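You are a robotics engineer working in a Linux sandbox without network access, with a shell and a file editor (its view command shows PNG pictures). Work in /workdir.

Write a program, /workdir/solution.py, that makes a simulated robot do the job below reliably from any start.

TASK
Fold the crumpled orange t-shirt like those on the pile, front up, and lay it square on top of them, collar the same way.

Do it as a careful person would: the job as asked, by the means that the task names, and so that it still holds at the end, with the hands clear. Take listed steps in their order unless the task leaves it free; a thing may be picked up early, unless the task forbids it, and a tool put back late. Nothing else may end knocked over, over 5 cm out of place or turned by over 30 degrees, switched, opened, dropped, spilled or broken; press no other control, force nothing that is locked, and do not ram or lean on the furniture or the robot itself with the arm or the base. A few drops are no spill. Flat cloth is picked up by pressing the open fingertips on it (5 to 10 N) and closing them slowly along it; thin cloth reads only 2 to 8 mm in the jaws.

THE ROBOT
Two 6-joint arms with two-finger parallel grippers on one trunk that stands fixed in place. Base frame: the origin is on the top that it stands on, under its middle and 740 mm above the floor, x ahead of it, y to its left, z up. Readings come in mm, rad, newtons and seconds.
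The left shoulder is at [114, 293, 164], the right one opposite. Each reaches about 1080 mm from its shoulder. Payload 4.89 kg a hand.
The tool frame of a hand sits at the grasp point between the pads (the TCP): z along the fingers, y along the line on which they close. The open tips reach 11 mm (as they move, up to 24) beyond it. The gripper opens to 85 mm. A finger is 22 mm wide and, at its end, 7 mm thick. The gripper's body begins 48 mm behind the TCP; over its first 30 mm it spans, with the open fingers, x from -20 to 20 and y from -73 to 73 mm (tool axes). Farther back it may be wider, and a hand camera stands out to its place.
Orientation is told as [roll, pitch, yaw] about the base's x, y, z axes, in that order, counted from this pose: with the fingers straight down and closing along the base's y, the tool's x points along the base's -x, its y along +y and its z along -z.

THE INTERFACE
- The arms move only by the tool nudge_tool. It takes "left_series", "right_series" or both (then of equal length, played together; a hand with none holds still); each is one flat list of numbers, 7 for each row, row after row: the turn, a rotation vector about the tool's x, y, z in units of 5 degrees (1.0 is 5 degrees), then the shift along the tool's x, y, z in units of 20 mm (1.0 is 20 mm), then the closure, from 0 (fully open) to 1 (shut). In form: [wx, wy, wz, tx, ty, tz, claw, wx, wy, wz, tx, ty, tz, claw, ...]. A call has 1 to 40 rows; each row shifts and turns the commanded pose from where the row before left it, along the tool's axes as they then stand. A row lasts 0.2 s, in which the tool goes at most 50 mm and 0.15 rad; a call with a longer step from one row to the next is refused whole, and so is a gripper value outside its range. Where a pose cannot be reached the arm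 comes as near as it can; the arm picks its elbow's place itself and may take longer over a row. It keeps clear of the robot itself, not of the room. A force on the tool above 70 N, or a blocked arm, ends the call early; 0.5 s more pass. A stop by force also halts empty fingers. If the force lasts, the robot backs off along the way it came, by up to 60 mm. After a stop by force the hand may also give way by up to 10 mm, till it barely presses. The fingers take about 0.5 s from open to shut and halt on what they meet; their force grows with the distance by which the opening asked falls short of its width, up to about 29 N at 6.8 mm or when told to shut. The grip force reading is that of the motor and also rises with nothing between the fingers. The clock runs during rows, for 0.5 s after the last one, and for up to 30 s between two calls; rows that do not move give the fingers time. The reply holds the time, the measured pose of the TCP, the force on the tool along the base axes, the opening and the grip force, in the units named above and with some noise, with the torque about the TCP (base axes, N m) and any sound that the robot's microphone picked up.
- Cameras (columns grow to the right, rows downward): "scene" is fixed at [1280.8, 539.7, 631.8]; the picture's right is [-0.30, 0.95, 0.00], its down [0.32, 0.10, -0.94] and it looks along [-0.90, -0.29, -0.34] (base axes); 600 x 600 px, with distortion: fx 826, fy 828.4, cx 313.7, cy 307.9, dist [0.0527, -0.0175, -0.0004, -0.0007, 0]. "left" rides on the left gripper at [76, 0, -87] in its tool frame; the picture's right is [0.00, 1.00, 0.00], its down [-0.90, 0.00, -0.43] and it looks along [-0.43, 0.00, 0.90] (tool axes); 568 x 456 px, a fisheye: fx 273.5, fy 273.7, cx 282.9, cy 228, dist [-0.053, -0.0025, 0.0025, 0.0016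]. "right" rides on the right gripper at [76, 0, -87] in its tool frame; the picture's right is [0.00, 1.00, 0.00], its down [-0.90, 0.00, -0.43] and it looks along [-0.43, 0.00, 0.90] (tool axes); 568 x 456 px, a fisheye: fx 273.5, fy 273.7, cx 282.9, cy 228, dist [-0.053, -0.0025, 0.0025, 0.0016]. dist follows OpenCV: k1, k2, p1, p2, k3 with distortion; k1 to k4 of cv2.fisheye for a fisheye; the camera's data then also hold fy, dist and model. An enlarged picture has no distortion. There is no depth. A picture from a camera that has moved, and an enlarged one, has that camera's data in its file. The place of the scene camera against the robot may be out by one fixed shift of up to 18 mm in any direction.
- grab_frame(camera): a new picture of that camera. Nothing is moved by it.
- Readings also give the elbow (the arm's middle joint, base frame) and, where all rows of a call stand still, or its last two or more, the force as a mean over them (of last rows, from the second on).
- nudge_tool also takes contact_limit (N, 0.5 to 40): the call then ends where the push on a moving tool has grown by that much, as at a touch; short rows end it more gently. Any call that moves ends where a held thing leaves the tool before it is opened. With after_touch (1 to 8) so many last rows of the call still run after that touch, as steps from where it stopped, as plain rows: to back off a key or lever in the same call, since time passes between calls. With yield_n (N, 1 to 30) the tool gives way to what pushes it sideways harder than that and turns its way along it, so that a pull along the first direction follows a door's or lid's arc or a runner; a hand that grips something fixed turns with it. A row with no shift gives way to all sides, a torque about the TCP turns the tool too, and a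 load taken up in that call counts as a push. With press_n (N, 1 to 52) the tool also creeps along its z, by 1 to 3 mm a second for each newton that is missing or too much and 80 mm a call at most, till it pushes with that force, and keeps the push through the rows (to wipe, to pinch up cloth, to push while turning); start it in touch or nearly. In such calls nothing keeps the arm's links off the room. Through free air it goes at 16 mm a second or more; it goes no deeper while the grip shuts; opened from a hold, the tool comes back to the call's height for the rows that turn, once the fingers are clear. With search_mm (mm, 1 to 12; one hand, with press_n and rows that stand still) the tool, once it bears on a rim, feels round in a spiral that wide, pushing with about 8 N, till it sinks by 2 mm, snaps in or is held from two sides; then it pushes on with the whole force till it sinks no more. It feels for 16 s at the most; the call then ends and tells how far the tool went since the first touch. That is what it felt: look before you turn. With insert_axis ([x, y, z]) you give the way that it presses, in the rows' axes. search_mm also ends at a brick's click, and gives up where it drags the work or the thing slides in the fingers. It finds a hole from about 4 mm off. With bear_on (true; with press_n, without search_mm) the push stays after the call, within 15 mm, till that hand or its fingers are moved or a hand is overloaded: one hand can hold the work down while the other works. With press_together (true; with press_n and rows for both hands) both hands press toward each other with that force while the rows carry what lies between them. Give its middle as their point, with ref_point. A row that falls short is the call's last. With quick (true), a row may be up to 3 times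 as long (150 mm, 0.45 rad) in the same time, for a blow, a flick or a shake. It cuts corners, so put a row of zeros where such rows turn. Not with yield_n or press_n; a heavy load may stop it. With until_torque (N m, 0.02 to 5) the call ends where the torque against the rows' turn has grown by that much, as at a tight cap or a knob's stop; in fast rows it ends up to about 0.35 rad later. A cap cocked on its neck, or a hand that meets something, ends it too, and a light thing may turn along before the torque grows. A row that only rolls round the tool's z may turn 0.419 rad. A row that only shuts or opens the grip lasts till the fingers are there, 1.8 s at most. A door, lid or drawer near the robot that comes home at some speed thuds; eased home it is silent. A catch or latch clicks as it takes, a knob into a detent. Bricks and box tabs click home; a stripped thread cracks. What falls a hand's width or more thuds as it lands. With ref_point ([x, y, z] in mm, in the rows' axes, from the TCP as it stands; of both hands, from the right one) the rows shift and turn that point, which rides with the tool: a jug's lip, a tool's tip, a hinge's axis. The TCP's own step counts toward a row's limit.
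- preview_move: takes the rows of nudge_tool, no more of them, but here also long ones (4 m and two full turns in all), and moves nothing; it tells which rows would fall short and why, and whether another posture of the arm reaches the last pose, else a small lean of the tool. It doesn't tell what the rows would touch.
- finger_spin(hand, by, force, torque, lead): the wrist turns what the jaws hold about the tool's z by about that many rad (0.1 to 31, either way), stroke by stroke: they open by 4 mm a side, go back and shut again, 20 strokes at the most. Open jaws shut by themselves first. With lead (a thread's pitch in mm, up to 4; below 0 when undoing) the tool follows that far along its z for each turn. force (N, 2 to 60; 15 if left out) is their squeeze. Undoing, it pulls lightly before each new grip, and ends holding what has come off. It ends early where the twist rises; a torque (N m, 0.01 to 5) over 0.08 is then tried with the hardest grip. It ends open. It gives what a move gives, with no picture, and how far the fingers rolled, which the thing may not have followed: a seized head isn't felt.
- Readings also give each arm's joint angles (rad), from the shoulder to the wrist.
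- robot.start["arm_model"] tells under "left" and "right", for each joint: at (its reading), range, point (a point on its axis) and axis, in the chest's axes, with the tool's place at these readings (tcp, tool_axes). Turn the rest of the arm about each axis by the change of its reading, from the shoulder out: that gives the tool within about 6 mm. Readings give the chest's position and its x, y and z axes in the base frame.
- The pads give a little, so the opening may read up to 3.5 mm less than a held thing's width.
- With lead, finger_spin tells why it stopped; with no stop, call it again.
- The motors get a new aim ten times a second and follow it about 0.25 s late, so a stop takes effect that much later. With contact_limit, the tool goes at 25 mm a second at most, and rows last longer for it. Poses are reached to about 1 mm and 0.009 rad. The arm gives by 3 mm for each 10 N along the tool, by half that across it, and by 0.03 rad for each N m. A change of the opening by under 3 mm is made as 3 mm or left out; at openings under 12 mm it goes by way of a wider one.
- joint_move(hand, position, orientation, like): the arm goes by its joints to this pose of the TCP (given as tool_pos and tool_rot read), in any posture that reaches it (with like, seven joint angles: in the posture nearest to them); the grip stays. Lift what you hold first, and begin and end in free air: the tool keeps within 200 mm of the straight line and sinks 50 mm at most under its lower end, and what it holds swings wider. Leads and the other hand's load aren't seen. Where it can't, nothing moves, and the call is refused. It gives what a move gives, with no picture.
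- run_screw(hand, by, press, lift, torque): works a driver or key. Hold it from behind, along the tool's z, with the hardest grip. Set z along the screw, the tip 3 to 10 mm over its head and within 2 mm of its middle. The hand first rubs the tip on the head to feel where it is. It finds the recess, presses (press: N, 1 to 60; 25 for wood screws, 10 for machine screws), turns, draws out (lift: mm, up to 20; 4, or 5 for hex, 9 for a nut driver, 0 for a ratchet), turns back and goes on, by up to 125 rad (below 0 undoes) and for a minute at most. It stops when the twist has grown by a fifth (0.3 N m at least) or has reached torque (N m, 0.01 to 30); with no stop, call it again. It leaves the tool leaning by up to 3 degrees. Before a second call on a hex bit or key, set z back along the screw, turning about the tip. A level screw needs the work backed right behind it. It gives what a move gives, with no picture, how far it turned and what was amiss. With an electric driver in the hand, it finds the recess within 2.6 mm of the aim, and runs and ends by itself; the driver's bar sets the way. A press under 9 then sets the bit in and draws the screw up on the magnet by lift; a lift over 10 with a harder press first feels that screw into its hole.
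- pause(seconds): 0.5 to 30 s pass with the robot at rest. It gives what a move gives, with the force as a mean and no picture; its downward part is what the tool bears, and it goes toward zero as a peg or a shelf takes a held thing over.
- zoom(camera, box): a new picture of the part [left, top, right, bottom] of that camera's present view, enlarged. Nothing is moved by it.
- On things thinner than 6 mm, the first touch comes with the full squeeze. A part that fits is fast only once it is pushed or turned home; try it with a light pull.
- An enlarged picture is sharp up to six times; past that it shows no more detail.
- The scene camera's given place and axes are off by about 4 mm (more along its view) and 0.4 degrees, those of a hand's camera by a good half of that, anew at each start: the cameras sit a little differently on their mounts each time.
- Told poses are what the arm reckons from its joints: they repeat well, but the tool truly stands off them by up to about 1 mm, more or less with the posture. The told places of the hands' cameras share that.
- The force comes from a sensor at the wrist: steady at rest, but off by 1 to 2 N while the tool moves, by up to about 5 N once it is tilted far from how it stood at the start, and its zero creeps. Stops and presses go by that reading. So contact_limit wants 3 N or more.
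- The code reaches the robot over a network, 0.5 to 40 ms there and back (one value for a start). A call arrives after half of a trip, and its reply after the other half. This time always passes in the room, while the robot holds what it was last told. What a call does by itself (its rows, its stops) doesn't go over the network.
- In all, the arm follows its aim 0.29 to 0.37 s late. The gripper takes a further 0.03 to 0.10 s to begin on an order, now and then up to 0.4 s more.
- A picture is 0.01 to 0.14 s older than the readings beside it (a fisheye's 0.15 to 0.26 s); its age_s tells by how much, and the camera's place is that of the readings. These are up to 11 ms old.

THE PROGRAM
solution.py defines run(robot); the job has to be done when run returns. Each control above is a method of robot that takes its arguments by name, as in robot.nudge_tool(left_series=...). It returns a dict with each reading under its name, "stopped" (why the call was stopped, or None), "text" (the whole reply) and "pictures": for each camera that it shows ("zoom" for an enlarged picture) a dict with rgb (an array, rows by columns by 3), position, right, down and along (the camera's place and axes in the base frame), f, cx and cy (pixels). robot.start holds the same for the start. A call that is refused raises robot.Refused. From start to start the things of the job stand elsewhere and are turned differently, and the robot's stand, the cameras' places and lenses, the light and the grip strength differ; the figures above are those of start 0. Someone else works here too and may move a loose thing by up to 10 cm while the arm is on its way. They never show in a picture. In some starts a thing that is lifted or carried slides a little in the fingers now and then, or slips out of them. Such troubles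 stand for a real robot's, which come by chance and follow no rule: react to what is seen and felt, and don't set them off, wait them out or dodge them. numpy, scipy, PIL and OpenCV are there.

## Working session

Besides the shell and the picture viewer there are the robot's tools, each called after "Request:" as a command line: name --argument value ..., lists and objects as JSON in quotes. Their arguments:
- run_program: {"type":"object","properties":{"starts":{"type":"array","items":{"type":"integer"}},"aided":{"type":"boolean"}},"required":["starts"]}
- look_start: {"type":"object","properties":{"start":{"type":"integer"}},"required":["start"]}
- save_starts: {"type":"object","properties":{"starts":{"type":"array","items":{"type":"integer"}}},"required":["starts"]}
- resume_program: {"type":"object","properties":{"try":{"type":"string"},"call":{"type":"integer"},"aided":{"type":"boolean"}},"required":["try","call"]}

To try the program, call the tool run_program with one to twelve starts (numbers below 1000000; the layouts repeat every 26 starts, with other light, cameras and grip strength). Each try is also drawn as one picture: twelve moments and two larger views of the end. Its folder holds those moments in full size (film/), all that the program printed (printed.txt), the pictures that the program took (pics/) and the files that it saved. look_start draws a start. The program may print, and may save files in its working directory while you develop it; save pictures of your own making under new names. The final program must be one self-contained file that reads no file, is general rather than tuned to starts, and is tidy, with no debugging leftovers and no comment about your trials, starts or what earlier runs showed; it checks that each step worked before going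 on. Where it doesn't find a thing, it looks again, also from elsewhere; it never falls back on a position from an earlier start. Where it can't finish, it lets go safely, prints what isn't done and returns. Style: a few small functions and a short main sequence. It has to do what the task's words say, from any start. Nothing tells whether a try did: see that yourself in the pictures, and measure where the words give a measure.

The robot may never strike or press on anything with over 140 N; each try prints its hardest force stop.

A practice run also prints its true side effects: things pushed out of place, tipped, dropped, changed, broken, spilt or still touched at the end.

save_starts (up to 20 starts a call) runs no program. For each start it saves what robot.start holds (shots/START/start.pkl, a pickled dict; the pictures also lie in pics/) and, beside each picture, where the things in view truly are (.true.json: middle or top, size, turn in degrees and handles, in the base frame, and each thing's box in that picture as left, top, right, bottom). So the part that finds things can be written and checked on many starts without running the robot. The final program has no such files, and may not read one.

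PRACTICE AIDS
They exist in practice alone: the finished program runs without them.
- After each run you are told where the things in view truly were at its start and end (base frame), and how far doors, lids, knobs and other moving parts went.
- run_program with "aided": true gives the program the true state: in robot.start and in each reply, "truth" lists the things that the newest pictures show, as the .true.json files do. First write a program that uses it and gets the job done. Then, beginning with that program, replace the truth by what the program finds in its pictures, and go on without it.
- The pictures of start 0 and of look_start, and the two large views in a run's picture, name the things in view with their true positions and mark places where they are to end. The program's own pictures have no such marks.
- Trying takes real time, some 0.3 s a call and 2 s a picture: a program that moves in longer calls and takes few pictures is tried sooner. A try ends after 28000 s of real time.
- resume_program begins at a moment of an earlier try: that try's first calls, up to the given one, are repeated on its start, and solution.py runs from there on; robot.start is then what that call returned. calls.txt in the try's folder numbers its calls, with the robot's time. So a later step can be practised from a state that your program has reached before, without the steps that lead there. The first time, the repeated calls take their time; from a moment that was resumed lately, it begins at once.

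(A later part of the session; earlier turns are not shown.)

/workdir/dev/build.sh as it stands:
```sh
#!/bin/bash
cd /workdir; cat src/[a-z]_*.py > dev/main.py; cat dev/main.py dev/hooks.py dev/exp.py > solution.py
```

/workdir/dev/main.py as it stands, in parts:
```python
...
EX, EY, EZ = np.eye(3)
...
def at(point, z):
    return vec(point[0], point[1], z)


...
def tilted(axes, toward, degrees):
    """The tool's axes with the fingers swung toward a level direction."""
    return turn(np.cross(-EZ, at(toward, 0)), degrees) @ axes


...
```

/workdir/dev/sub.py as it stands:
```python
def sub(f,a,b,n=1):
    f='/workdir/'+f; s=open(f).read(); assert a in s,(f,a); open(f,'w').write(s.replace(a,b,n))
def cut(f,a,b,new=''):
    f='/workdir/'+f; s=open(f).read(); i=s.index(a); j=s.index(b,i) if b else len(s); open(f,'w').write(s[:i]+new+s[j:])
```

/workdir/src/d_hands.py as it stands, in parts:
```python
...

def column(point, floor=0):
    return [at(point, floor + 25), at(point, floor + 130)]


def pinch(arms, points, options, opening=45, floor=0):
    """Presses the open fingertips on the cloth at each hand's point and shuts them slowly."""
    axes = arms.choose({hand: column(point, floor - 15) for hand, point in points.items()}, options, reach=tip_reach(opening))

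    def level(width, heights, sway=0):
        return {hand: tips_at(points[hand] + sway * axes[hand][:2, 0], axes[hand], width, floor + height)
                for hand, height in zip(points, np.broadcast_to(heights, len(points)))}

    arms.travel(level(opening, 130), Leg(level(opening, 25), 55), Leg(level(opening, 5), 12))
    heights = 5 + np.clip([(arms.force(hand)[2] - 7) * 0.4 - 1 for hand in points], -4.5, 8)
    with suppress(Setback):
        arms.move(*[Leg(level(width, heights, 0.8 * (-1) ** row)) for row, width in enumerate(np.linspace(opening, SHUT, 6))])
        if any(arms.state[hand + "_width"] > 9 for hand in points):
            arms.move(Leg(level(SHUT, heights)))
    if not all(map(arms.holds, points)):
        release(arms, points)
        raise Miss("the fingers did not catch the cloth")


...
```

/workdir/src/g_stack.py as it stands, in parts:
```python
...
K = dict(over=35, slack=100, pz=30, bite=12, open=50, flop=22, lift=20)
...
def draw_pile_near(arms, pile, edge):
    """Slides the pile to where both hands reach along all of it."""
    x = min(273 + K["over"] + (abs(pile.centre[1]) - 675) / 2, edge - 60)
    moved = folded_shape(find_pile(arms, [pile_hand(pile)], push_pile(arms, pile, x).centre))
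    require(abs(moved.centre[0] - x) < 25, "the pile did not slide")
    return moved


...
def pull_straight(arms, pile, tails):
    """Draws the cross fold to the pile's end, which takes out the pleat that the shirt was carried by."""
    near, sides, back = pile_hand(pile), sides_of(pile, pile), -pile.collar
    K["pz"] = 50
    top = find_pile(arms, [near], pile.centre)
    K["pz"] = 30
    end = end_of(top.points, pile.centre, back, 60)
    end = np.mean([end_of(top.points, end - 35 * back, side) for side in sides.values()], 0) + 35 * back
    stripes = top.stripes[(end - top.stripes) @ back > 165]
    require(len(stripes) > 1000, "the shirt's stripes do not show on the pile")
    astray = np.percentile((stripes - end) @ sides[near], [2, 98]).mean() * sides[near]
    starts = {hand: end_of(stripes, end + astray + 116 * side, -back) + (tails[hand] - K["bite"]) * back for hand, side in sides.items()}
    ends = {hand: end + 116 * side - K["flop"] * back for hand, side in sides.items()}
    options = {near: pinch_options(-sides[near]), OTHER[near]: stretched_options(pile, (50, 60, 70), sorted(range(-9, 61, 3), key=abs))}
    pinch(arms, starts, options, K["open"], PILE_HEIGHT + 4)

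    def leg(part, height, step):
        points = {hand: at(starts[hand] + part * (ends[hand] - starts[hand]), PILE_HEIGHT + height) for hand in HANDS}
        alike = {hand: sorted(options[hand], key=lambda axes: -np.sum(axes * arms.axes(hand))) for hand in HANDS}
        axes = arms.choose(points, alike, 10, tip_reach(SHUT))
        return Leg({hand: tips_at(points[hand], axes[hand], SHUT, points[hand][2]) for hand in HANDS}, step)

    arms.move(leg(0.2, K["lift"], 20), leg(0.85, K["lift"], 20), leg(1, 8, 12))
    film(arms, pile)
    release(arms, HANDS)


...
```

```bash
cd /workdir && python - <<'E'
import sys; sys.path.insert(0,'dev')
from sub import *
sub('src/d_hands.py','''def column(point, floor=0):
    return [at(point, floor + 25), at(point, floor + 130)]''','''def column(point, low=25, high=130):
    return [at(point, low), at(point, high)]''')
sub('src/d_hands.py','column(point, floor - 15)','column(point, floor + 10, 130)')
sub('src/d_hands.py','level(opening, 130)','level(opening, 125 - floor)')
sub('src/g_stack.py','x = min(273 + K["over"] +','x = min((330 if pile.collar[0] > 0 else 273 + K["over"]) +')
sub('src/c_move.py','[:40]','[:60]')
E
bash dev/build.sh; (python dev/fake.py 17 8 11 1008 12 7 &  python dev/fake.py 1 19 1013 9 1006 26; wait); for k in 19 11; do sed -n '/== pull_str/,$p' /tmp/f_start$k/log.txt | cut -c1-270 | grep -v "^    " | head -9; done; python dev/fl.py '022_*'
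```

```text
17 465 inspect END 164.8
8 410 inspect END 165.6
Starting again: an arm has no room for a move
11 685 pull_straight END 146.4   !! an arm has no room for a move ('left', 'joint', 30, '5/8', array([ 202.2, -525. ,   77.5]), array([1. , 1.3, 0.5, 1.8, 0.3, 1.5])) ('right', 'foot', 33, '1/8', array([ 245.5, -757.6,   85.1]), array([-1.3, -0.1,  2.7,  3.1,  1.7,  0.2])) ('between', np.float64(-31.02188433579758))
1008 465 inspect END 165.2
12 410 inspect END 165.8
7 465 inspect END 163.4
1 465 inspect END 164.6
19 365 inspect END 164.6
1013 410 inspect END 165.0
9 465 inspect END 164.4
1006 410 inspect END 165.6
26 410 inspect END 164.8
== pull_straight
  #75 mv12 t=146.8 r=4 L[380 671 440] F[0. 0. 0.] w85.0  
  #76 p23 left
  #77 mv13 t=150.0 r=4 L[240 780  71] F[0. 0. 0.] w50.0 R[258 547  65] F[0. 0. 0.] w50.0  
  #78 mv6 t=151.8 r=4 L[240 779  70] F[0. 0. 0.] w4 R[260 545  63] F[0. 0. 0.] w4  
  #79 mv8 t=154.0 r=4 L[333 780  73] F[0. 0. 0.] w4 R[352 545  68] F[0. 0. 0.] w4  
  #80 p24 zoom
  #81 mv7 t=156.0 r=4 L[334 750 165] F[0. 0. 0.] w40.0 R[386 506 138] F[0. 0. 0.] w40.0  
== withdraw
== pull_straight
  #74 mv9 t=141.4 r=3 R[ 500 -654  440] F[0. 0. 0.] w85.0  
  #75 p23 right
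  #76 mv13 t=144.6 r=4 L[ 286 -524   65] F[0. 0. 0.] w50.0 R[ 266 -760   71] F[0. 0. 0.] w50.0  
  #77 mv6 t=146.4 r=4 L[ 288 -522   63] F[0. 0. 0.] w4 R[ 266 -759   70] F[0. 0. 0.] w4  
  !! an arm has no room for a move ('left', 'joint', 30, '5/8', array([ 202.2, -525. ,   77.5]), array([1. , 1.3, 0.5, 1.8, 0.3, 1.5])) ('right', 'foot', 33, '1/8', array([ 245.5, -757.6,   85.1]), array([-1.3, -0.1,  2.7,  3.1,  1.7,  0.2])) ('between', np.float64(-31.
END 146.4
s/022_start1 neck->pinch [137.  50.] hem corner->pinch [-74. -21.]
22_start1008 neck->pinch [135.  55.] hem corner->pinch [-78. -22.]
22_start1013 neck->pinch [145.  36.] hem corner->pinch [-70. -34.]
22_start1014 neck->pinch [136.  41.] hem corner->pinch [-79. -28.]
/022_start17 neck->pinch [140.  46.] hem corner->pinch [-64. -16.]
/022_start26 neck->pinch [138.  45.] hem corner->pinch [-82. -26.]
/022_start27 neck->pinch [139.  48.] hem corner->pinch [-82. -20.]
s/022_start7 neck->pinch [138.  45.] hem corner->pinch [-80. -17.]
s/022_start8 neck->pinch [134.  43.] hem corner->pinch [-13.  19.]
s/022_start9 neck->pinch [141.  42.] hem corner->pinch [-78. -26.]
```

```bash
cd /workdir && python - <<'E'
import sys; sys.path.insert(0,'dev')
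from sub import *
sub('src/g_stack.py','''PILE_HEIGHT + 4)
''','''PILE_HEIGHT + 4)
    options[near] += [tilted(axes, -EX, lean) for axes in options[near] for lean in (20, 40)]
''')
E
bash dev/build.sh; (python dev/fake.py 11 8 &  python dev/fake.py 1 19; wait); mkdir -p old/src023; cp src/*.py dev/exp.py old/src023/
```

```text
11 685 inspect END 167.0   !! a place is out of reach
8 410 inspect END 165.6
1 465 inspect END 164.6
19 365 inspect END 164.6
```

Request:
run_program --starts '[17,8,1,1008,12,7,1013,9,19,1006,11,26]' --aided true

```text
start 17: the program ran to its end; ended at 137 s after 70 calls; force stops 0; side effects: ww tee is still touched; picture: runs/023_start17/film.png
truly, at the start (base frame, mm): orange t-shirt middle [225.0, 95.0, 41.0], its own corners (two of the hem, then the upper outer ends) [[259.0, 79.0, 2.0], [341.0, 126.0, 2.0], [219.0, 154.0, 1.0], [296.0, -36.0, 1.0]], the middle of its top edge [217.0, 102.0, 3.0], 14% lying open
truly, at the end (base frame, mm): orange t-shirt middle [366.0, 665.0, 203.0], its own corners (two of the hem, then the upper outer ends) [[339.0, 589.0, 290.0], [344.0, 718.0, 259.0], [376.0, 614.0, 245.0], [365.0, 702.0, 261.0]], the middle of its top edge [310.0, 669.0, 237.0], 8% lying open; folded orange t-shirt middle [297.0, 672.0, 29.0], turned 90.0 degrees; folded orange t-shirt middle [269.0, 671.0, 9.0], turned 87.0 degrees
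truly, parts that move: lunch box lid turns from 0 (shut) to 105 (open) degrees: -0 at the start, -0 to -0 on the way, -0 at the end
Starting again: an arm has no room for a move

start 8: the program ran to its end; ended at 216 s after 112 calls; force stops 0; side effects: none; picture: runs/023_start8/film.png
truly, at the start (base frame, mm): orange t-shirt middle [185.0, 113.0, 41.0], its own corners (two of the hem, then the upper outer ends) [[220.0, 103.0, 2.0], [295.0, 160.0, 2.0], [170.0, 171.0, 1.0], [274.0, -7.0, 1.0]], the middle of its top edge [176.0, 119.0, 3.0], 14% lying open; folded orange t-shirt middle [211.0, 724.0, 29.0], turned 91.0 degrees
truly, at the end (base frame, mm): orange t-shirt middle [268.0, 731.0, 54.0], its own corners (two of the hem, then the upper outer ends) [[230.0, 834.0, 47.0], [136.0, 783.0, 50.0], [218.0, 699.0, 40.0], [256.0, 697.0, 62.0]], the middle of its top edge [74.0, 701.0, 41.0], 30% lying open; folded orange t-shirt middle [234.0, 723.0, 29.0], turned 93.0 degrees; folded orange t-shirt middle [227.0, 715.0, 9.0], turned 91.0 degrees
truly, parts that move: lunch box lid turns from 0 (shut) to 105 (open) degrees: -0 at the start, -0 to -0 on the way, -0 at the end

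start 1: the program ran to its end; ended at 183 s after 91 calls; force stops 0; side effects: none; picture: runs/023_start1/film.png
truly, at the start (base frame, mm): orange t-shirt middle [245.0, 20.0, 41.0], its own corners (two of the hem, then the upper outer ends) [[281.0, 12.0, 2.0], [353.0, 74.0, 2.0], [227.0, 77.0, 1.0], [342.0, -94.0, 1.0]], the middle of its top edge [236.0, 26.0, 3.0], 14% lying open
truly, at the end (base frame, mm): orange t-shirt middle [252.0, 680.0, 55.0], its own corners (two of the hem, then the upper outer ends) [[120.0, 629.0, 57.0], [355.0, 519.0, 2.0], [256.0, 724.0, 40.0], [202.0, 731.0, 42.0]], the middle of its top edge [113.0, 711.0, 41.0], 24% lying open; folded orange t-shirt middle [287.0, 722.0, 29.0], turned 93.0 degrees; folded orange t-shirt middle [276.0, 716.0, 9.0], turned 90.0 degrees
truly, parts that move: lunch box lid turns from 0 (shut) to 105 (open) degrees: -0 at the start, -0 to -0 on the way, -0 at the end
Starting again: the fingers did not catch the cloth

start 1008: the program ran to its end; ended at 179 s after 90 calls; force stops 0; side effects: none; picture: runs/023_start1008/film.png
truly, at the start (base frame, mm): orange t-shirt middle [269.0, 92.0, 41.0], its own corners (two of the hem, then the upper outer ends) [[306.0, 89.0, 2.0], [368.0, 160.0, 2.0], [243.0, 146.0, 1.0], [380.0, -7.0, 1.0]], the middle of its top edge [259.0, 96.0, 3.0], 14% lying open
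truly, at the end (base frame, mm): orange t-shirt middle [251.0, 611.0, 53.0], its own corners (two of the hem, then the upper outer ends) [[132.0, 601.0, 53.0], [314.0, 456.0, 33.0], [326.0, 775.0, 53.0], [181.0, 650.0, 40.0]], the middle of its top edge [84.0, 667.0, 2.0], 27% lying open; folded orange t-shirt middle [287.0, 674.0, 29.0], turned 92.0 degrees; folded orange t-shirt middle [268.0, 671.0, 9.0], turned 89.0 degrees
truly, parts that move: lunch box lid turns from 0 (shut) to 105 (open) degrees: -0 at the start, -0 to -0 on the way, -0 at the end
Starting again: the fingers did not catch the cloth

start 12: the program ran to its end; ended at 133 s after 69 calls; force stops 0; side effects: ww pile was pushed out of place; ww tee is still touched; picture: runs/023_start12/film.png
truly, at the start (base frame, mm): orange t-shirt middle [208.0, 132.0, 41.0], its own corners (two of the hem, then the upper outer ends) [[243.0, 122.0, 2.0], [318.0, 180.0, 2.0], [192.0, 190.0, 1.0], [298.0, 13.0, 1.0]], the middle of its top edge [199.0, 138.0, 3.0], 14% lying open
truly, at the end (base frame, mm): orange t-shirt middle [242.0, -56.0, 14.0], its own corners (two of the hem, then the upper outer ends) [[320.0, -145.0, 2.0], [178.0, -144.0, 2.0], [295.0, -145.0, 13.0], [220.0, -117.0, 13.0]], the middle of its top edge [252.0, -202.0, 12.0], 25% lying open; lunch box lid middle [-202.0, -339.0, 67.0], turned to -0.0 degrees (shut 0.0, open 105.0); lunch box middle [-205.0, -340.0, 22.0], turned 102.0 degrees
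truly, parts that move: lunch box lid turns from 0 (shut) to 105 (open) degrees: -0 at the start, -0 to -0 on the way, -0 at the end
Starting again: a place is out of reach

start 7: the program ran to its end; ended at 126 s after 66 calls; force stops 0; side effects: none; picture: runs/023_start7/film.png
truly, at the start (base frame, mm): orange t-shirt middle [218.0, 92.0, 41.0], its own corners (two of the hem, then the upper outer ends) [[248.0, 70.0, 2.0], [338.0, 98.0, 2.0], [224.0, 151.0, 1.0], [260.0, -51.0, 1.0]], the middle of its top edge [211.0, 101.0, 3.0], 14% lying open
truly, at the end (base frame, mm): orange t-shirt middle [275.0, -36.0, 14.0], its own corners (two of the hem, then the upper outer ends) [[361.0, -120.0, 1.0], [226.0, -121.0, 1.0], [323.0, -124.0, 14.0], [239.0, -95.0, 29.0]], the middle of its top edge [270.0, -215.0, 2.0], 29% lying open
truly, parts that move: lunch box lid turns from 0 (shut) to 105 (open) degrees: -0 at the start, -0 to -0 on the way, -0 at the end
Starting again: the cloth is not where it should lie

start 1013: the program ran to its end; ended at 175 s after 94 calls; force stops 0; side effects: none; picture: runs/023_start1013/film.png
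truly, at the start (base frame, mm): orange t-shirt middle [242.0, 87.0, 41.0], its own corners (two of the hem, then the upper outer ends) [[273.0, 66.0, 2.0], [361.0, 101.0, 2.0], [244.0, 146.0, 1.0], [294.0, -53.0, 1.0]], the middle of its top edge [235.0, 95.0, 3.0], 14% lying open
truly, at the end (base frame, mm): orange t-shirt middle [265.0, 722.0, 51.0], its own corners (two of the hem, then the upper outer ends) [[126.0, 619.0, 49.0], [131.0, 778.0, 48.0], [201.0, 666.0, 48.0], [203.0, 762.0, 54.0]], the middle of its top edge [92.0, 706.0, 41.0], 29% lying open; folded orange t-shirt middle [239.0, 718.0, 29.0], turned 94.0 degrees; folded orange t-shirt middle [230.0, 709.0, 9.0], turned 92.0 degrees
truly, parts that move: lunch box lid turns from 0 (shut) to 105 (open) degrees: -0 at the start, -0 to -0 on the way, -0 at the end

start 9: the program ran to its end; ended at 178 s after 94 calls; force stops 0; side effects: none; picture: runs/023_start9/film.png
truly, at the start (base frame, mm): orange t-shirt middle [267.0, 93.0, 41.0], its own corners (two of the hem, then the upper outer ends) [[299.0, 74.0, 2.0], [386.0, 113.0, 2.0], [267.0, 153.0, 1.0], [326.0, -44.0, 1.0]], the middle of its top edge [260.0, 101.0, 3.0], 14% lying open
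truly, at the end (base frame, mm): orange t-shirt middle [299.0, 664.0, 51.0], its own corners (two of the hem, then the upper outer ends) [[180.0, 590.0, 49.0], [213.0, 736.0, 56.0], [222.0, 620.0, 44.0], [244.0, 700.0, 56.0]], the middle of its top edge [110.0, 649.0, 41.0], 31% lying open; folded orange t-shirt middle [285.0, 674.0, 29.0], turned 92.0 degrees; folded orange t-shirt middle [270.0, 671.0, 9.0], turned 89.0 degrees
truly, parts that move: lunch box lid turns from 0 (shut) to 105 (open) degrees: -0 at the start, -0 to -0 on the way, -0 at the end

start 19: the program ran to its end; ended at 161 s after 84 calls; force stops 0; side effects: ww pile was pushed out of place; ww tee is still touched; picture: runs/023_start19/film.png
truly, at the start (base frame, mm): orange t-shirt middle [158.0, -2.0, 41.0], its own corners (two of the hem, then the upper outer ends) [[184.0, -28.0, 2.0], [277.0, -11.0, 2.0], [171.0, 56.0, 1.0], [181.0, -149.0, 1.0]], the middle of its top edge [152.0, 8.0, 3.0], 14% lying open
truly, at the end (base frame, mm): orange t-shirt middle [380.0, 678.0, 182.0], its own corners (two of the hem, then the upper outer ends) [[371.0, 567.0, 41.0], [351.0, 712.0, 280.0], [377.0, 632.0, 209.0], [397.0, 703.0, 240.0]], the middle of its top edge [332.0, 700.0, 236.0], 12% lying open; folded orange t-shirt middle [277.0, 684.0, 29.0], turned 91.0 degrees; folded orange t-shirt middle [237.0, 682.0, 9.0], turned 87.0 degrees
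Starting again: an arm fell short
Starting again: an arm has no room for a move

start 1006: the program ran to its end; ended at 130 s after 69 calls; force stops 0; side effects: ww pile was pushed out of place; ww tee is still touched; picture: runs/023_start1006/film.png
truly, at the start (base frame, mm): orange t-shirt middle [210.0, 135.0, 41.0], its own corners (two of the hem, then the upper outer ends) [[241.0, 114.0, 2.0], [330.0, 145.0, 2.0], [214.0, 194.0, 1.0], [258.0, -7.0, 1.0]], the middle of its top edge [204.0, 143.0, 3.0], 14% lying open; folded orange t-shirt middle [211.0, 724.0, 29.0], turned 91.0 degrees; folded orange t-shirt middle [194.0, 719.0, 9.0], turned 89.0 degrees
truly, at the end (base frame, mm): orange t-shirt middle [268.0, -66.0, 12.0], its own corners (two of the hem, then the upper outer ends) [[340.0, -136.0, 1.0], [222.0, -152.0, 1.0], [318.0, -139.0, 15.0], [213.0, -127.0, 18.0]], the middle of its top edge [250.0, -198.0, 2.0], 24% lying open; lunch box lid middle [-202.0, -339.0, 67.0], turned to -0.0 degrees (shut 0.0, open 105.0); lunch box middle [-205.0, -340.0, 22.0], turned 102.0 degrees
truly, parts that move: lunch box lid turns from 0 (shut) to 105 (open) degrees: -0 at the start, -0 to -0 on the way, -0 at the end
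Starting again: an arm has no room for a move

start 11: the program ran to its end; ended at 84 s after 49 calls; force stops 1, the hardest at 70 N; side effects: ww tee is still touched; picture: runs/023_start11/film.png
truly, at the start (base frame, mm): orange t-shirt middle [187.0, -9.0, 41.0], its own corners (two of the hem, then the upper outer ends) [[149.0, -10.0, 2.0], [96.0, -87.0, 2.0], [218.0, -59.0, 1.0], [65.0, 78.0, 1.0]], the middle of its top edge [197.0, -11.0, 3.0], 14% lying open; lunch box lid middle [552.0, 390.0, 67.0], turned to -0.0 degrees (shut 0.0, open 105.0); lunch box middle [555.0, 390.0, 22.0], turned -78.0 degrees
truly, at the end (base frame, mm): orange t-shirt middle [341.0, 65.0, 326.0], its own corners (two of the hem, then the upper outer ends) [[397.0, 104.0, 450.0], [337.0, -291.0, 573.0], [320.0, 218.0, 408.0], [380.0, 233.0, 7.0]], the middle of its top edge [359.0, 300.0, 370.0], 14% lying open
truly, parts that move: lunch box lid turns from 0 (shut) to 105 (open) degrees: -0 at the start, -0 to -0 on the way, -0 at the end
Starting again: a move was stopped: stopped in row 10 (left hand): the force on the tool passed its limit at 70 N (the readings are from after the stop); the commanded pose is now the measured one

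start 26: the program ran to its end; ended at 130 s after 69 calls; force stops 0; side effects: ww pile was pushed out of place; ww tee is still touched; picture: runs/023_start26/film.png
truly, at the start (base frame, mm): orange t-shirt middle [235.0, 122.0, 41.0], its own corners (two of the hem, then the upper outer ends) [[269.0, 109.0, 2.0], [349.0, 159.0, 2.0], [225.0, 181.0, 1.0], [313.0, -5.0, 1.0]], the middle of its top edge [226.0, 129.0, 3.0], 14% lying open
truly, at the end (base frame, mm): orange t-shirt middle [271.0, -56.0, 11.0], its own corners (two of the hem, then the upper outer ends) [[362.0, -151.0, 6.0], [234.0, -156.0, 8.0], [325.0, -138.0, 8.0], [227.0, -124.0, 13.0]], the middle of its top edge [263.0, -217.0, 7.0], 27% lying open; lunch box lid middle [-202.0, -339.0, 67.0], turned to -0.0 degrees (shut 0.0, open 105.0); lunch box middle [-205.0, -340.0, 22.0], turned 102.0 degrees
truly, parts that move: lunch box lid turns from 0 (shut) to 105 (open) degrees: -0 at the start, -0 to -0 on the way, -0 at the end
Starting again: a place is out of reach
```

```bash
cd /workdir && ls && wc -l src/*.py dev/*.py && cat dev/brief.sh && cat dev/build.sh
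```

```text
dev
old
pics
runs
shots
solution.py
src
start0
view
   187 src/a_core.py
   169 src/b_see.py
   175 src/c_move.py
   127 src/d_hands.py
   141 src/e_unfold.py
   104 src/f_fold.py
   167 src/g_stack.py
   172 dev/core.py
    51 dev/exp.py
    77 dev/fake.py
    14 dev/fin.py
    21 dev/fl.py
    13 dev/fres.py
    71 dev/hooks.py
   120 dev/lib.py
   201 dev/lib0.py
  1070 dev/main.py
    12 dev/mont.py
    15 dev/sheet.py
     4 dev/sub.py
    92 dev/sur.py
    18 dev/tops.py
    16 dev/towplot.py
    14 dev/zs.py
  3051 total
#!/bin/bash
for d in /workdir/runs/$1_*; do echo -n "${d##*start}: "; grep -E "^==|!!|stretch ->|END|fold_line|side_line|find_neck|folded_shape|^lay" $d/log.txt | tail -n +4 | sed -E 's/folded_shape -> Rectangle.*length=/[/; s/ width=//; s/(side_line|fold_line) -> .*/\1/; s/np.int64//; s/stretch ->//; s/find_neck ->//; s/ +/ /g; s/== (.{9}).*/\1/; s/== //' | cut -c1-70 | tr '\n' ';' | cut -c1-${2:-800}; echo; done
#!/bin/bash
cd /workdir; cat src/[a-z]_*.py > dev/main.py; cat dev/main.py dev/hooks.py dev/exp.py > solution.py
```

```bash
cd /workdir && cat src/a_core.py src/b_see.py
```

```text
from collections import namedtuple
from contextlib import suppress
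from functools import wraps
from itertools import permutations, product

import cv2
import numpy as np
from scipy import ndimage as ndi
from scipy.optimize import least_squares
from scipy.spatial.transform import Rotation as Rot

HANDS = ("left", "right")
SIDE = {"left": 1, "right": -1}
OTHER = {"left": "right", "right": "left"}
EX, EY, EZ = np.eye(3)
FINGERS_DOWN = np.diag([-1.0, 1, -1])

# The right arm; the left one is its mirror image.
SHOULDER = np.array([60.0, -420, 164])
UPPER_ARM, FOREARM, WRIST_OFFSET, WRIST, TOOL = 425, 392, 134, 100, 242
JOINT_RANGE = np.array([[-2.96, 2.96], [-1.65, 1.95], [0.15, 2.86], [-1.15, 4.76], [0.25, 2.89], [-3.05, 3.05]])
OPEN, SHUT = 85, 0
CAMERA_MOUNT = np.array([76.0, 0, -87])


class Setback(Exception):
    """A step did not work out."""


class Miss(Setback):
    """The fingers shut without catching the cloth."""


def require(condition, trouble):
    if not condition:
        raise Setback(trouble)


# ---------------------------------------------------------------- geometry

def vec(*values):
    return np.array(values, float)


def norm(v):
    return np.linalg.norm(v, axis=-1)


def unit(v):
    v = np.asarray(v, float)
    return v / (norm(v)[..., None] + 1e-12)


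def at(point, z):
    return vec(point[0], point[1], z)


def turn(axis, degrees):
    return Rot.from_rotvec(unit(axis) * np.radians(degrees)).as_matrix()


def heading(degrees):
    return vec(np.cos(np.radians(degrees)), np.sin(np.radians(degrees)))


def bearing_of(direction):
    return np.degrees(np.arctan2(direction[1], direction[0]))


def left_of(direction):
    return vec(-direction[1], direction[0])


def rotated(offsets, degrees):
    return offsets @ turn(EZ, degrees)[:2, :2].T


def wrapped(degrees):
    return (degrees + 180) % 360 - 180


def tilted(axes, toward, degrees):
    """The tool's axes with the fingers swung toward a level direction."""
    return turn(np.cross(-EZ, at(toward, 0)), degrees) @ axes


def tool_axes(fingers, camera_side):
    z = unit(fingers)
    x = unit(camera_side - z * np.dot(camera_side, z))
    return np.column_stack([x, np.cross(z, x), z])


# ---------------------------------------------------------------- arm model

def mirror(hand):
    return vec(1, -SIDE[hand], 1)


def joints_for(hand, p, R):
    """Joint angles for tool poses (elbow up); NaN where out of reach."""
    m = mirror(hand)
    p, R = np.reshape(p, (-1, 3)) * m, np.reshape(R, (-1, 3, 3)) * np.outer(m, m)
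    z = R[:, :, 2]
    w = p - TOOL * z - SHOULDER
    with np.errstate(invalid="ignore"):
        q1 = np.arctan2(w[:, 1], w[:, 0]) - np.arcsin(WRIST_OFFSET / norm(w[:, :2]))
        out = np.column_stack([np.cos(q1), np.sin(q1), 0 * q1])
        across = np.cross(EZ, out)
        a = unit(np.cross(z, across))
        x, y = ((w - WRIST * a) * out).sum(1), w[:, 2] - WRIST * a[:, 2]
        q3 = np.arccos((x * x + y * y - UPPER_ARM ** 2 - FOREARM ** 2) / (2 * UPPER_ARM * FOREARM))
    q2 = np.arctan2(x, y) - np.arctan2(FOREARM * np.sin(q3), UPPER_ARM + FOREARM * np.cos(q3))
    q4 = (q2 + q3 + np.arctan2(a[:, 2], (a * out).sum(1)) + 1.335) % (2 * np.pi) - 1.335
    q5 = np.arccos(np.clip((z * across).sum(1), -1, 1))
    q6 = np.arctan2((a * R[:, :, 1]).sum(1), -(a * R[:, :, 0]).sum(1))
    return np.column_stack([q1, q2, q3, q4, q5, q6])


def skeleton(hand, q):
    """The arm's corner points from the shoulder to the TCP, and the tool's axes."""
    q1, q2, q3, q4, q5, q6 = np.reshape(q, (-1, 6)).T[:, :, None]
    out = np.cos(q1) * EX + np.sin(q1) * EY
    across = np.cross(EZ, out)

    def ray(angle):
        return np.sin(angle) * out + np.cos(angle) * EZ

    a = ray(q2 + q3 - q4 + np.pi / 2)
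    z = np.cos(q5) * across + np.sin(q5) * np.cross(across, a)
    x = np.sin(q6) * np.cross(z, -a) - np.cos(q6) * a
    links = [SHOULDER + 0 * a, 138 * across, UPPER_ARM * ray(q2), -131 * across, FOREARM * ray(q2 + q3),
             127 * across, WRIST * a, TOOL * z]
    m = mirror(hand)
    return np.cumsum(np.stack(links, 1), 1) * m, np.stack([x, np.cross(z, x), z], -1) * np.outer(m, m)


def rod(a, b, radius, count):
    centres = np.linspace(a, b, count, axis=-2)
    return np.concatenate([centres, np.full(centres.shape[:-1] + (1,), radius)], -1)


MAST = np.vstack([rod(vec(0, 0, 110), vec(-190, 0, 860), 18, 22), rod(vec(-80, 0, 100), vec(65, 0, 100), 30, 5),
                  [[-195, 0, 900, 60], [0, 0, 30, 50]]])


def arm_balls(hand, q):
    """Balls (x, y, z, radius) that cover the upper arm, the forearm, the wrist and the gripper."""
    P, R = skeleton(hand, q)

    def link(i, radius, count):
        return rod(P[:, i], P[:, i + 1], radius, count)

    def on_tool(a, b, radius, count):
        return rod(P[:, 7] + R @ vec(*a), P[:, 7] + R @ vec(*b), radius, count)

    gripper = [on_tool((0, 0, -200), (0, 0, -100), 42, 4), on_tool((0, -48, -62), (0, 48, -62), 24, 4),
               on_tool((86, 0, -105), (86, 0, -105), 32, 1), on_tool((0, 0, -25), (0, 0, 5), 18, 2)]
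    return (np.hstack([link(0, 66, 4), link(1, 48, 9), link(2, 66, 3)]), link(3, 42, 9),
            np.hstack([link(4, 48, 4), link(5, 48, 3)]), np.hstack(gripper))


def gap(a, b):
    a, b = a[..., :, None, :], b[..., None, :, :]
    return (norm(a[..., :3] - b[..., :3]) - a[..., 3] - b[..., 3]).min((-1, -2))


def margins(hand, q, bounds):
    q = np.reshape(q, (-1, 6))
    upper, fore, wrist, gripper = parts = arm_balls(hand, q)
    whole, end = np.hstack(parts), np.hstack([wrist, gripper])
    foot = rod(at(SHOULDER, 10) * mirror(hand), SHOULDER * mirror(hand), 104, 4)
    return dict(joint=300 * np.minimum(q - JOINT_RANGE[:, 0], JOINT_RANGE[:, 1] - q).min(1),
                back=(whole[..., 0] - whole[..., 3]).min(1) - bounds[0],
                front=bounds[1] - (whole[..., 0] + whole[..., 3]).max(1),
                table=(gripper[:, :-2, 2] - gripper[:, :-2, 3]).min(1), wrist=wrist[..., 2].min(1) - 75,
                mast=gap(whole, MAST), foot=gap(end, foot), upper=gap(end, upper) - 20, fore=gap(gripper, fore))


def clearance(hand, q, bounds):
    """How far (mm) each posture keeps from the joints' ends, the bench, the workspace's bounds and the robot."""
    return np.nan_to_num(np.min(list(margins(hand, q, bounds).values()), 0), nan=-999)


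def clearance_between(q_left, q_right):
    return gap(np.hstack(arm_balls("left", q_left)), np.hstack(arm_balls("right", q_right))) - 12


# ---------------------------------------------------------------- pictures

CELL = 2.0
BENCH = np.stack(np.meshgrid(np.arange(-200, 760, CELL), np.arange(-1100, 1100, CELL), indexing="ij"), -1)
FINGERS_ROW = 38


def disc(radius):
    return cv2.getStructuringElement(cv2.MORPH_ELLIPSE, (2 * int(radius) + 1,) * 2)


def morph(mask, operation, radius):
    return cv2.morphologyEx(mask.astype(np.uint8), operation, disc(radius)) > 0


def blobs(mask, least):
    """The connected parts of a mask, the largest first."""
    labels, _ = ndi.label(mask)
    sizes = np.bincount(labels[mask], minlength=1)
    return [labels == i for i in np.argsort(-sizes) if sizes[i] >= least]


def lifted(points, z):
    return np.concatenate([points, np.full(points.shape[:-1] + (1,), float(z))], -1)


def orange_in(rgb):
    red, green, blue = np.log(cv2.GaussianBlur(rgb.astype(np.float32), (0, 0), 0.8) + 4).transpose(2, 0, 1)
    redness, yellowness = red - green, green - blue
    grey = (red > np.log(60)) & (abs(redness) < 0.2)
    cast = np.median(redness[grey]) if grey.any() else 0
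    return (redness - cast > 0.35) & (yellowness > 0.12) & (red > np.log(28))


class View:
    """A hand camera's picture together with the camera's place."""

    def __init__(self, data):
        self.rgb = data["rgb"]
        self.position = np.array(data["position"], float)
        self.axes = np.array([data["right"], data["down"], data["along"]], float)
        self.focal, self.centre = vec(data["f"], data["fy"]), vec(data["cx"], data["cy"])
        self.distortion = [*data["dist"][::-1], 1]
        self.orange = orange_in(self.rgb)

    def project(self, points):
        local = (points - self.position) @ self.axes.T
        angle = np.minimum(np.arctan2(norm(local[..., :2]), local[..., 2]), 1.6)
        radius = angle * np.polyval(self.distortion, angle ** 2)
        return unit(local[..., :2]) * radius[..., None] * self.focal + self.centre

    def sample(self, image, points):
        pixels = self.project(points).astype(np.float32)
        return cv2.remap(image.astype(np.float32), pixels[..., 0], pixels[..., 1], cv2.INTER_LINEAR)

    def unhidden(self):
        """The pixels inside the lens's circle and ahead of the fingers."""
        offset = np.dstack(np.indices(self.orange.shape)[::-1]) - self.centre
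        return (norm(offset) < self.focal[0]) & (offset[..., 1] < FINGERS_ROW)


class Patch:
    """Cloth as seen from above, on the grid of the bench."""

    def __init__(self, mask, orange):
        self.mask, self.orange = mask, mask & orange
        self.points = BENCH[mask]
        self.centre = self.points.mean(0)
        self.area = len(self.points) * CELL ** 2
        self.stripes = BENCH[morph(mask & ~orange, cv2.MORPH_OPEN, 4)]
        contours, _ = cv2.findContours(mask.astype(np.uint8), cv2.RETR_EXTERNAL, cv2.CHAIN_APPROX_NONE)
        columns, rows = max(contours, key=len)[:, 0].T
        self.outline = BENCH[rows, columns]


def end_of(points, through, direction, band=8):
    """Where the points end along a line."""
    offsets = points - through
    near = abs(offsets @ left_of(direction)) < band
    require(near.any(), "the cloth is not where it should lie")
    return through + direction * (offsets[near] @ direction).max()


def square_to(stripes, roughly):
    """The direction that crosses the stripes at right angles."""
    ways = [rotated(roughly, angle) for angle in np.arange(-20, 20, 0.5)]
    return min(ways, key=lambda way: np.ptp(np.percentile(stripes @ way, [1, 99])))


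def patches(views, z, half_width=np.inf):
    """The pieces of cloth that all views agree on at a height, the largest first."""
    points = lifted(BENCH, z)
    orange = np.array([view.sample(view.orange, points) > 0.5 for view in views])
    seen = np.array([view.sample(view.unhidden(), points) > 0.5 for view in views])
    orange = orange.any(0) & (orange | ~seen).all(0) & (abs(BENCH[..., 1]) < half_width)
    cloth = ndi.binary_fill_holes(morph(morph(orange, cv2.MORPH_OPEN, 1), cv2.MORPH_CLOSE, 12))
    return [Patch(mask, orange) for mask in blobs(cloth, 8000 / CELL ** 2)]


def bench_edge(views):
    """The x at which the bench's top ends: the long straight line that all views put in one place."""
    points = lifted(BENCH[BENCH[:, 0, 0] > 250, ::2], 0)
    scores = []
    for view in views:
        shade = view.sample(np.log(view.rgb.mean(2) + 4), points)
        usable = view.sample(morph(view.unhidden() & ~view.orange, cv2.MORPH_ERODE, 4), points) > 0.5
        step = abs(ndi.gaussian_filter(shade, (1.5, 5), order=(1, 0))) * usable
        near = abs(points[0, :, 1] - view.position[1]) < 450
        scores.append(np.percentile(step[:, near], 60, axis=1))
    score = ndi.gaussian_filter1d(np.min(ndi.maximum_filter1d(scores, 5), 0), 2)
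    return points[score.argmax(), 0, 0] if score.max() > 0.004 else None


Rectangle = namedtuple("Rectangle", "centre collar length width")


def folded_shape(patch):
    """A folded shirt's rectangle; the collar lies at the end away from the stripes."""
    centre, size, angle = cv2.minAreaRect(patch.outline.astype(np.float32))
    along = heading(angle if size[0] > size[1] else angle + 90)
    require(len(patch.stripes) > 500, "no stripes show on the folded shirt")
    collar = along * np.sign((centre - patch.stripes.mean(0)) @ along)
    return Rectangle(vec(*centre), collar, max(size), min(size))


def corners_of(shape):
    return shape.centre + np.array([[1, 1], [1, -1], [-1, -1], [-1, 1]]) @ [
        shape.collar * shape.length / 2, left_of(shape.collar) * shape.width / 2]


def neckline(across):
    """Points of the shirt's top edge, upward and leftward from the middle of its neck."""
    return np.column_stack([np.interp(abs(across), [0, 30, 55, 77, 90, 211], [0, 2, 9, 19, 4, -39]), across])


def find_neck(patch, bearings, across):
    """The middle of the neck on the side toward the robot, the bearing in which it points, and the outline's misfit."""
    rim = patch.orange & ~ndi.binary_erosion(patch.orange)
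    distance = CELL * cv2.distanceTransform((~rim).astype(np.uint8), cv2.DIST_L2, 3)
    places = BENCH[rim & (np.cumsum(patch.orange, 0) < 4)]
    fits = []
    for bearing in bearings:
        points = places[:, None] + rotated(neckline(across), bearing)
        misfits = ndi.map_coordinates(distance, ((points - BENCH[0, 0]) / CELL).T, order=1, mode="nearest")
        misfits = np.sqrt((misfits ** 2).mean(0))
        fits.append((places[misfits.argmin()], bearing, misfits.min()))
    return min(fits, key=lambda fit: fit[2])


def lowest_corner(views, holder):
    """A point just above the lowest tip of the cloth that hangs from a hand, carved out of its outlines."""
    across = np.arange(-220, 220, 4.0)
    level = np.stack(np.meshgrid(across, across), -1) + holder[:2]
    shapes = [morph(np.any(blobs(view.orange, 600)[:1] or [view.orange], 0), cv2.MORPH_CLOSE, 5) for view in views]
    shapes = [morph(shape, cv2.MORPH_DILATE, 1) for shape in shapes]

    def sections(z):
        points = lifted(level, z)
        inside = np.all([view.sample(shape, points) > 0.5 for view, shape in zip(views, shapes)], 0)
        return [points[mask] for mask in blobs(inside, 3)]

    for z in np.arange(max(holder[2] - 820, 120), holder[2] - 200, 4):
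        for tip in sections(z):
            near = [point for part in sections(z + 20) for point in part[norm(part - tip.mean(0)) < 45]]
            if near:
                return np.mean(near, 0)
    raise Setback("the hanging shirt is not in sight")
```

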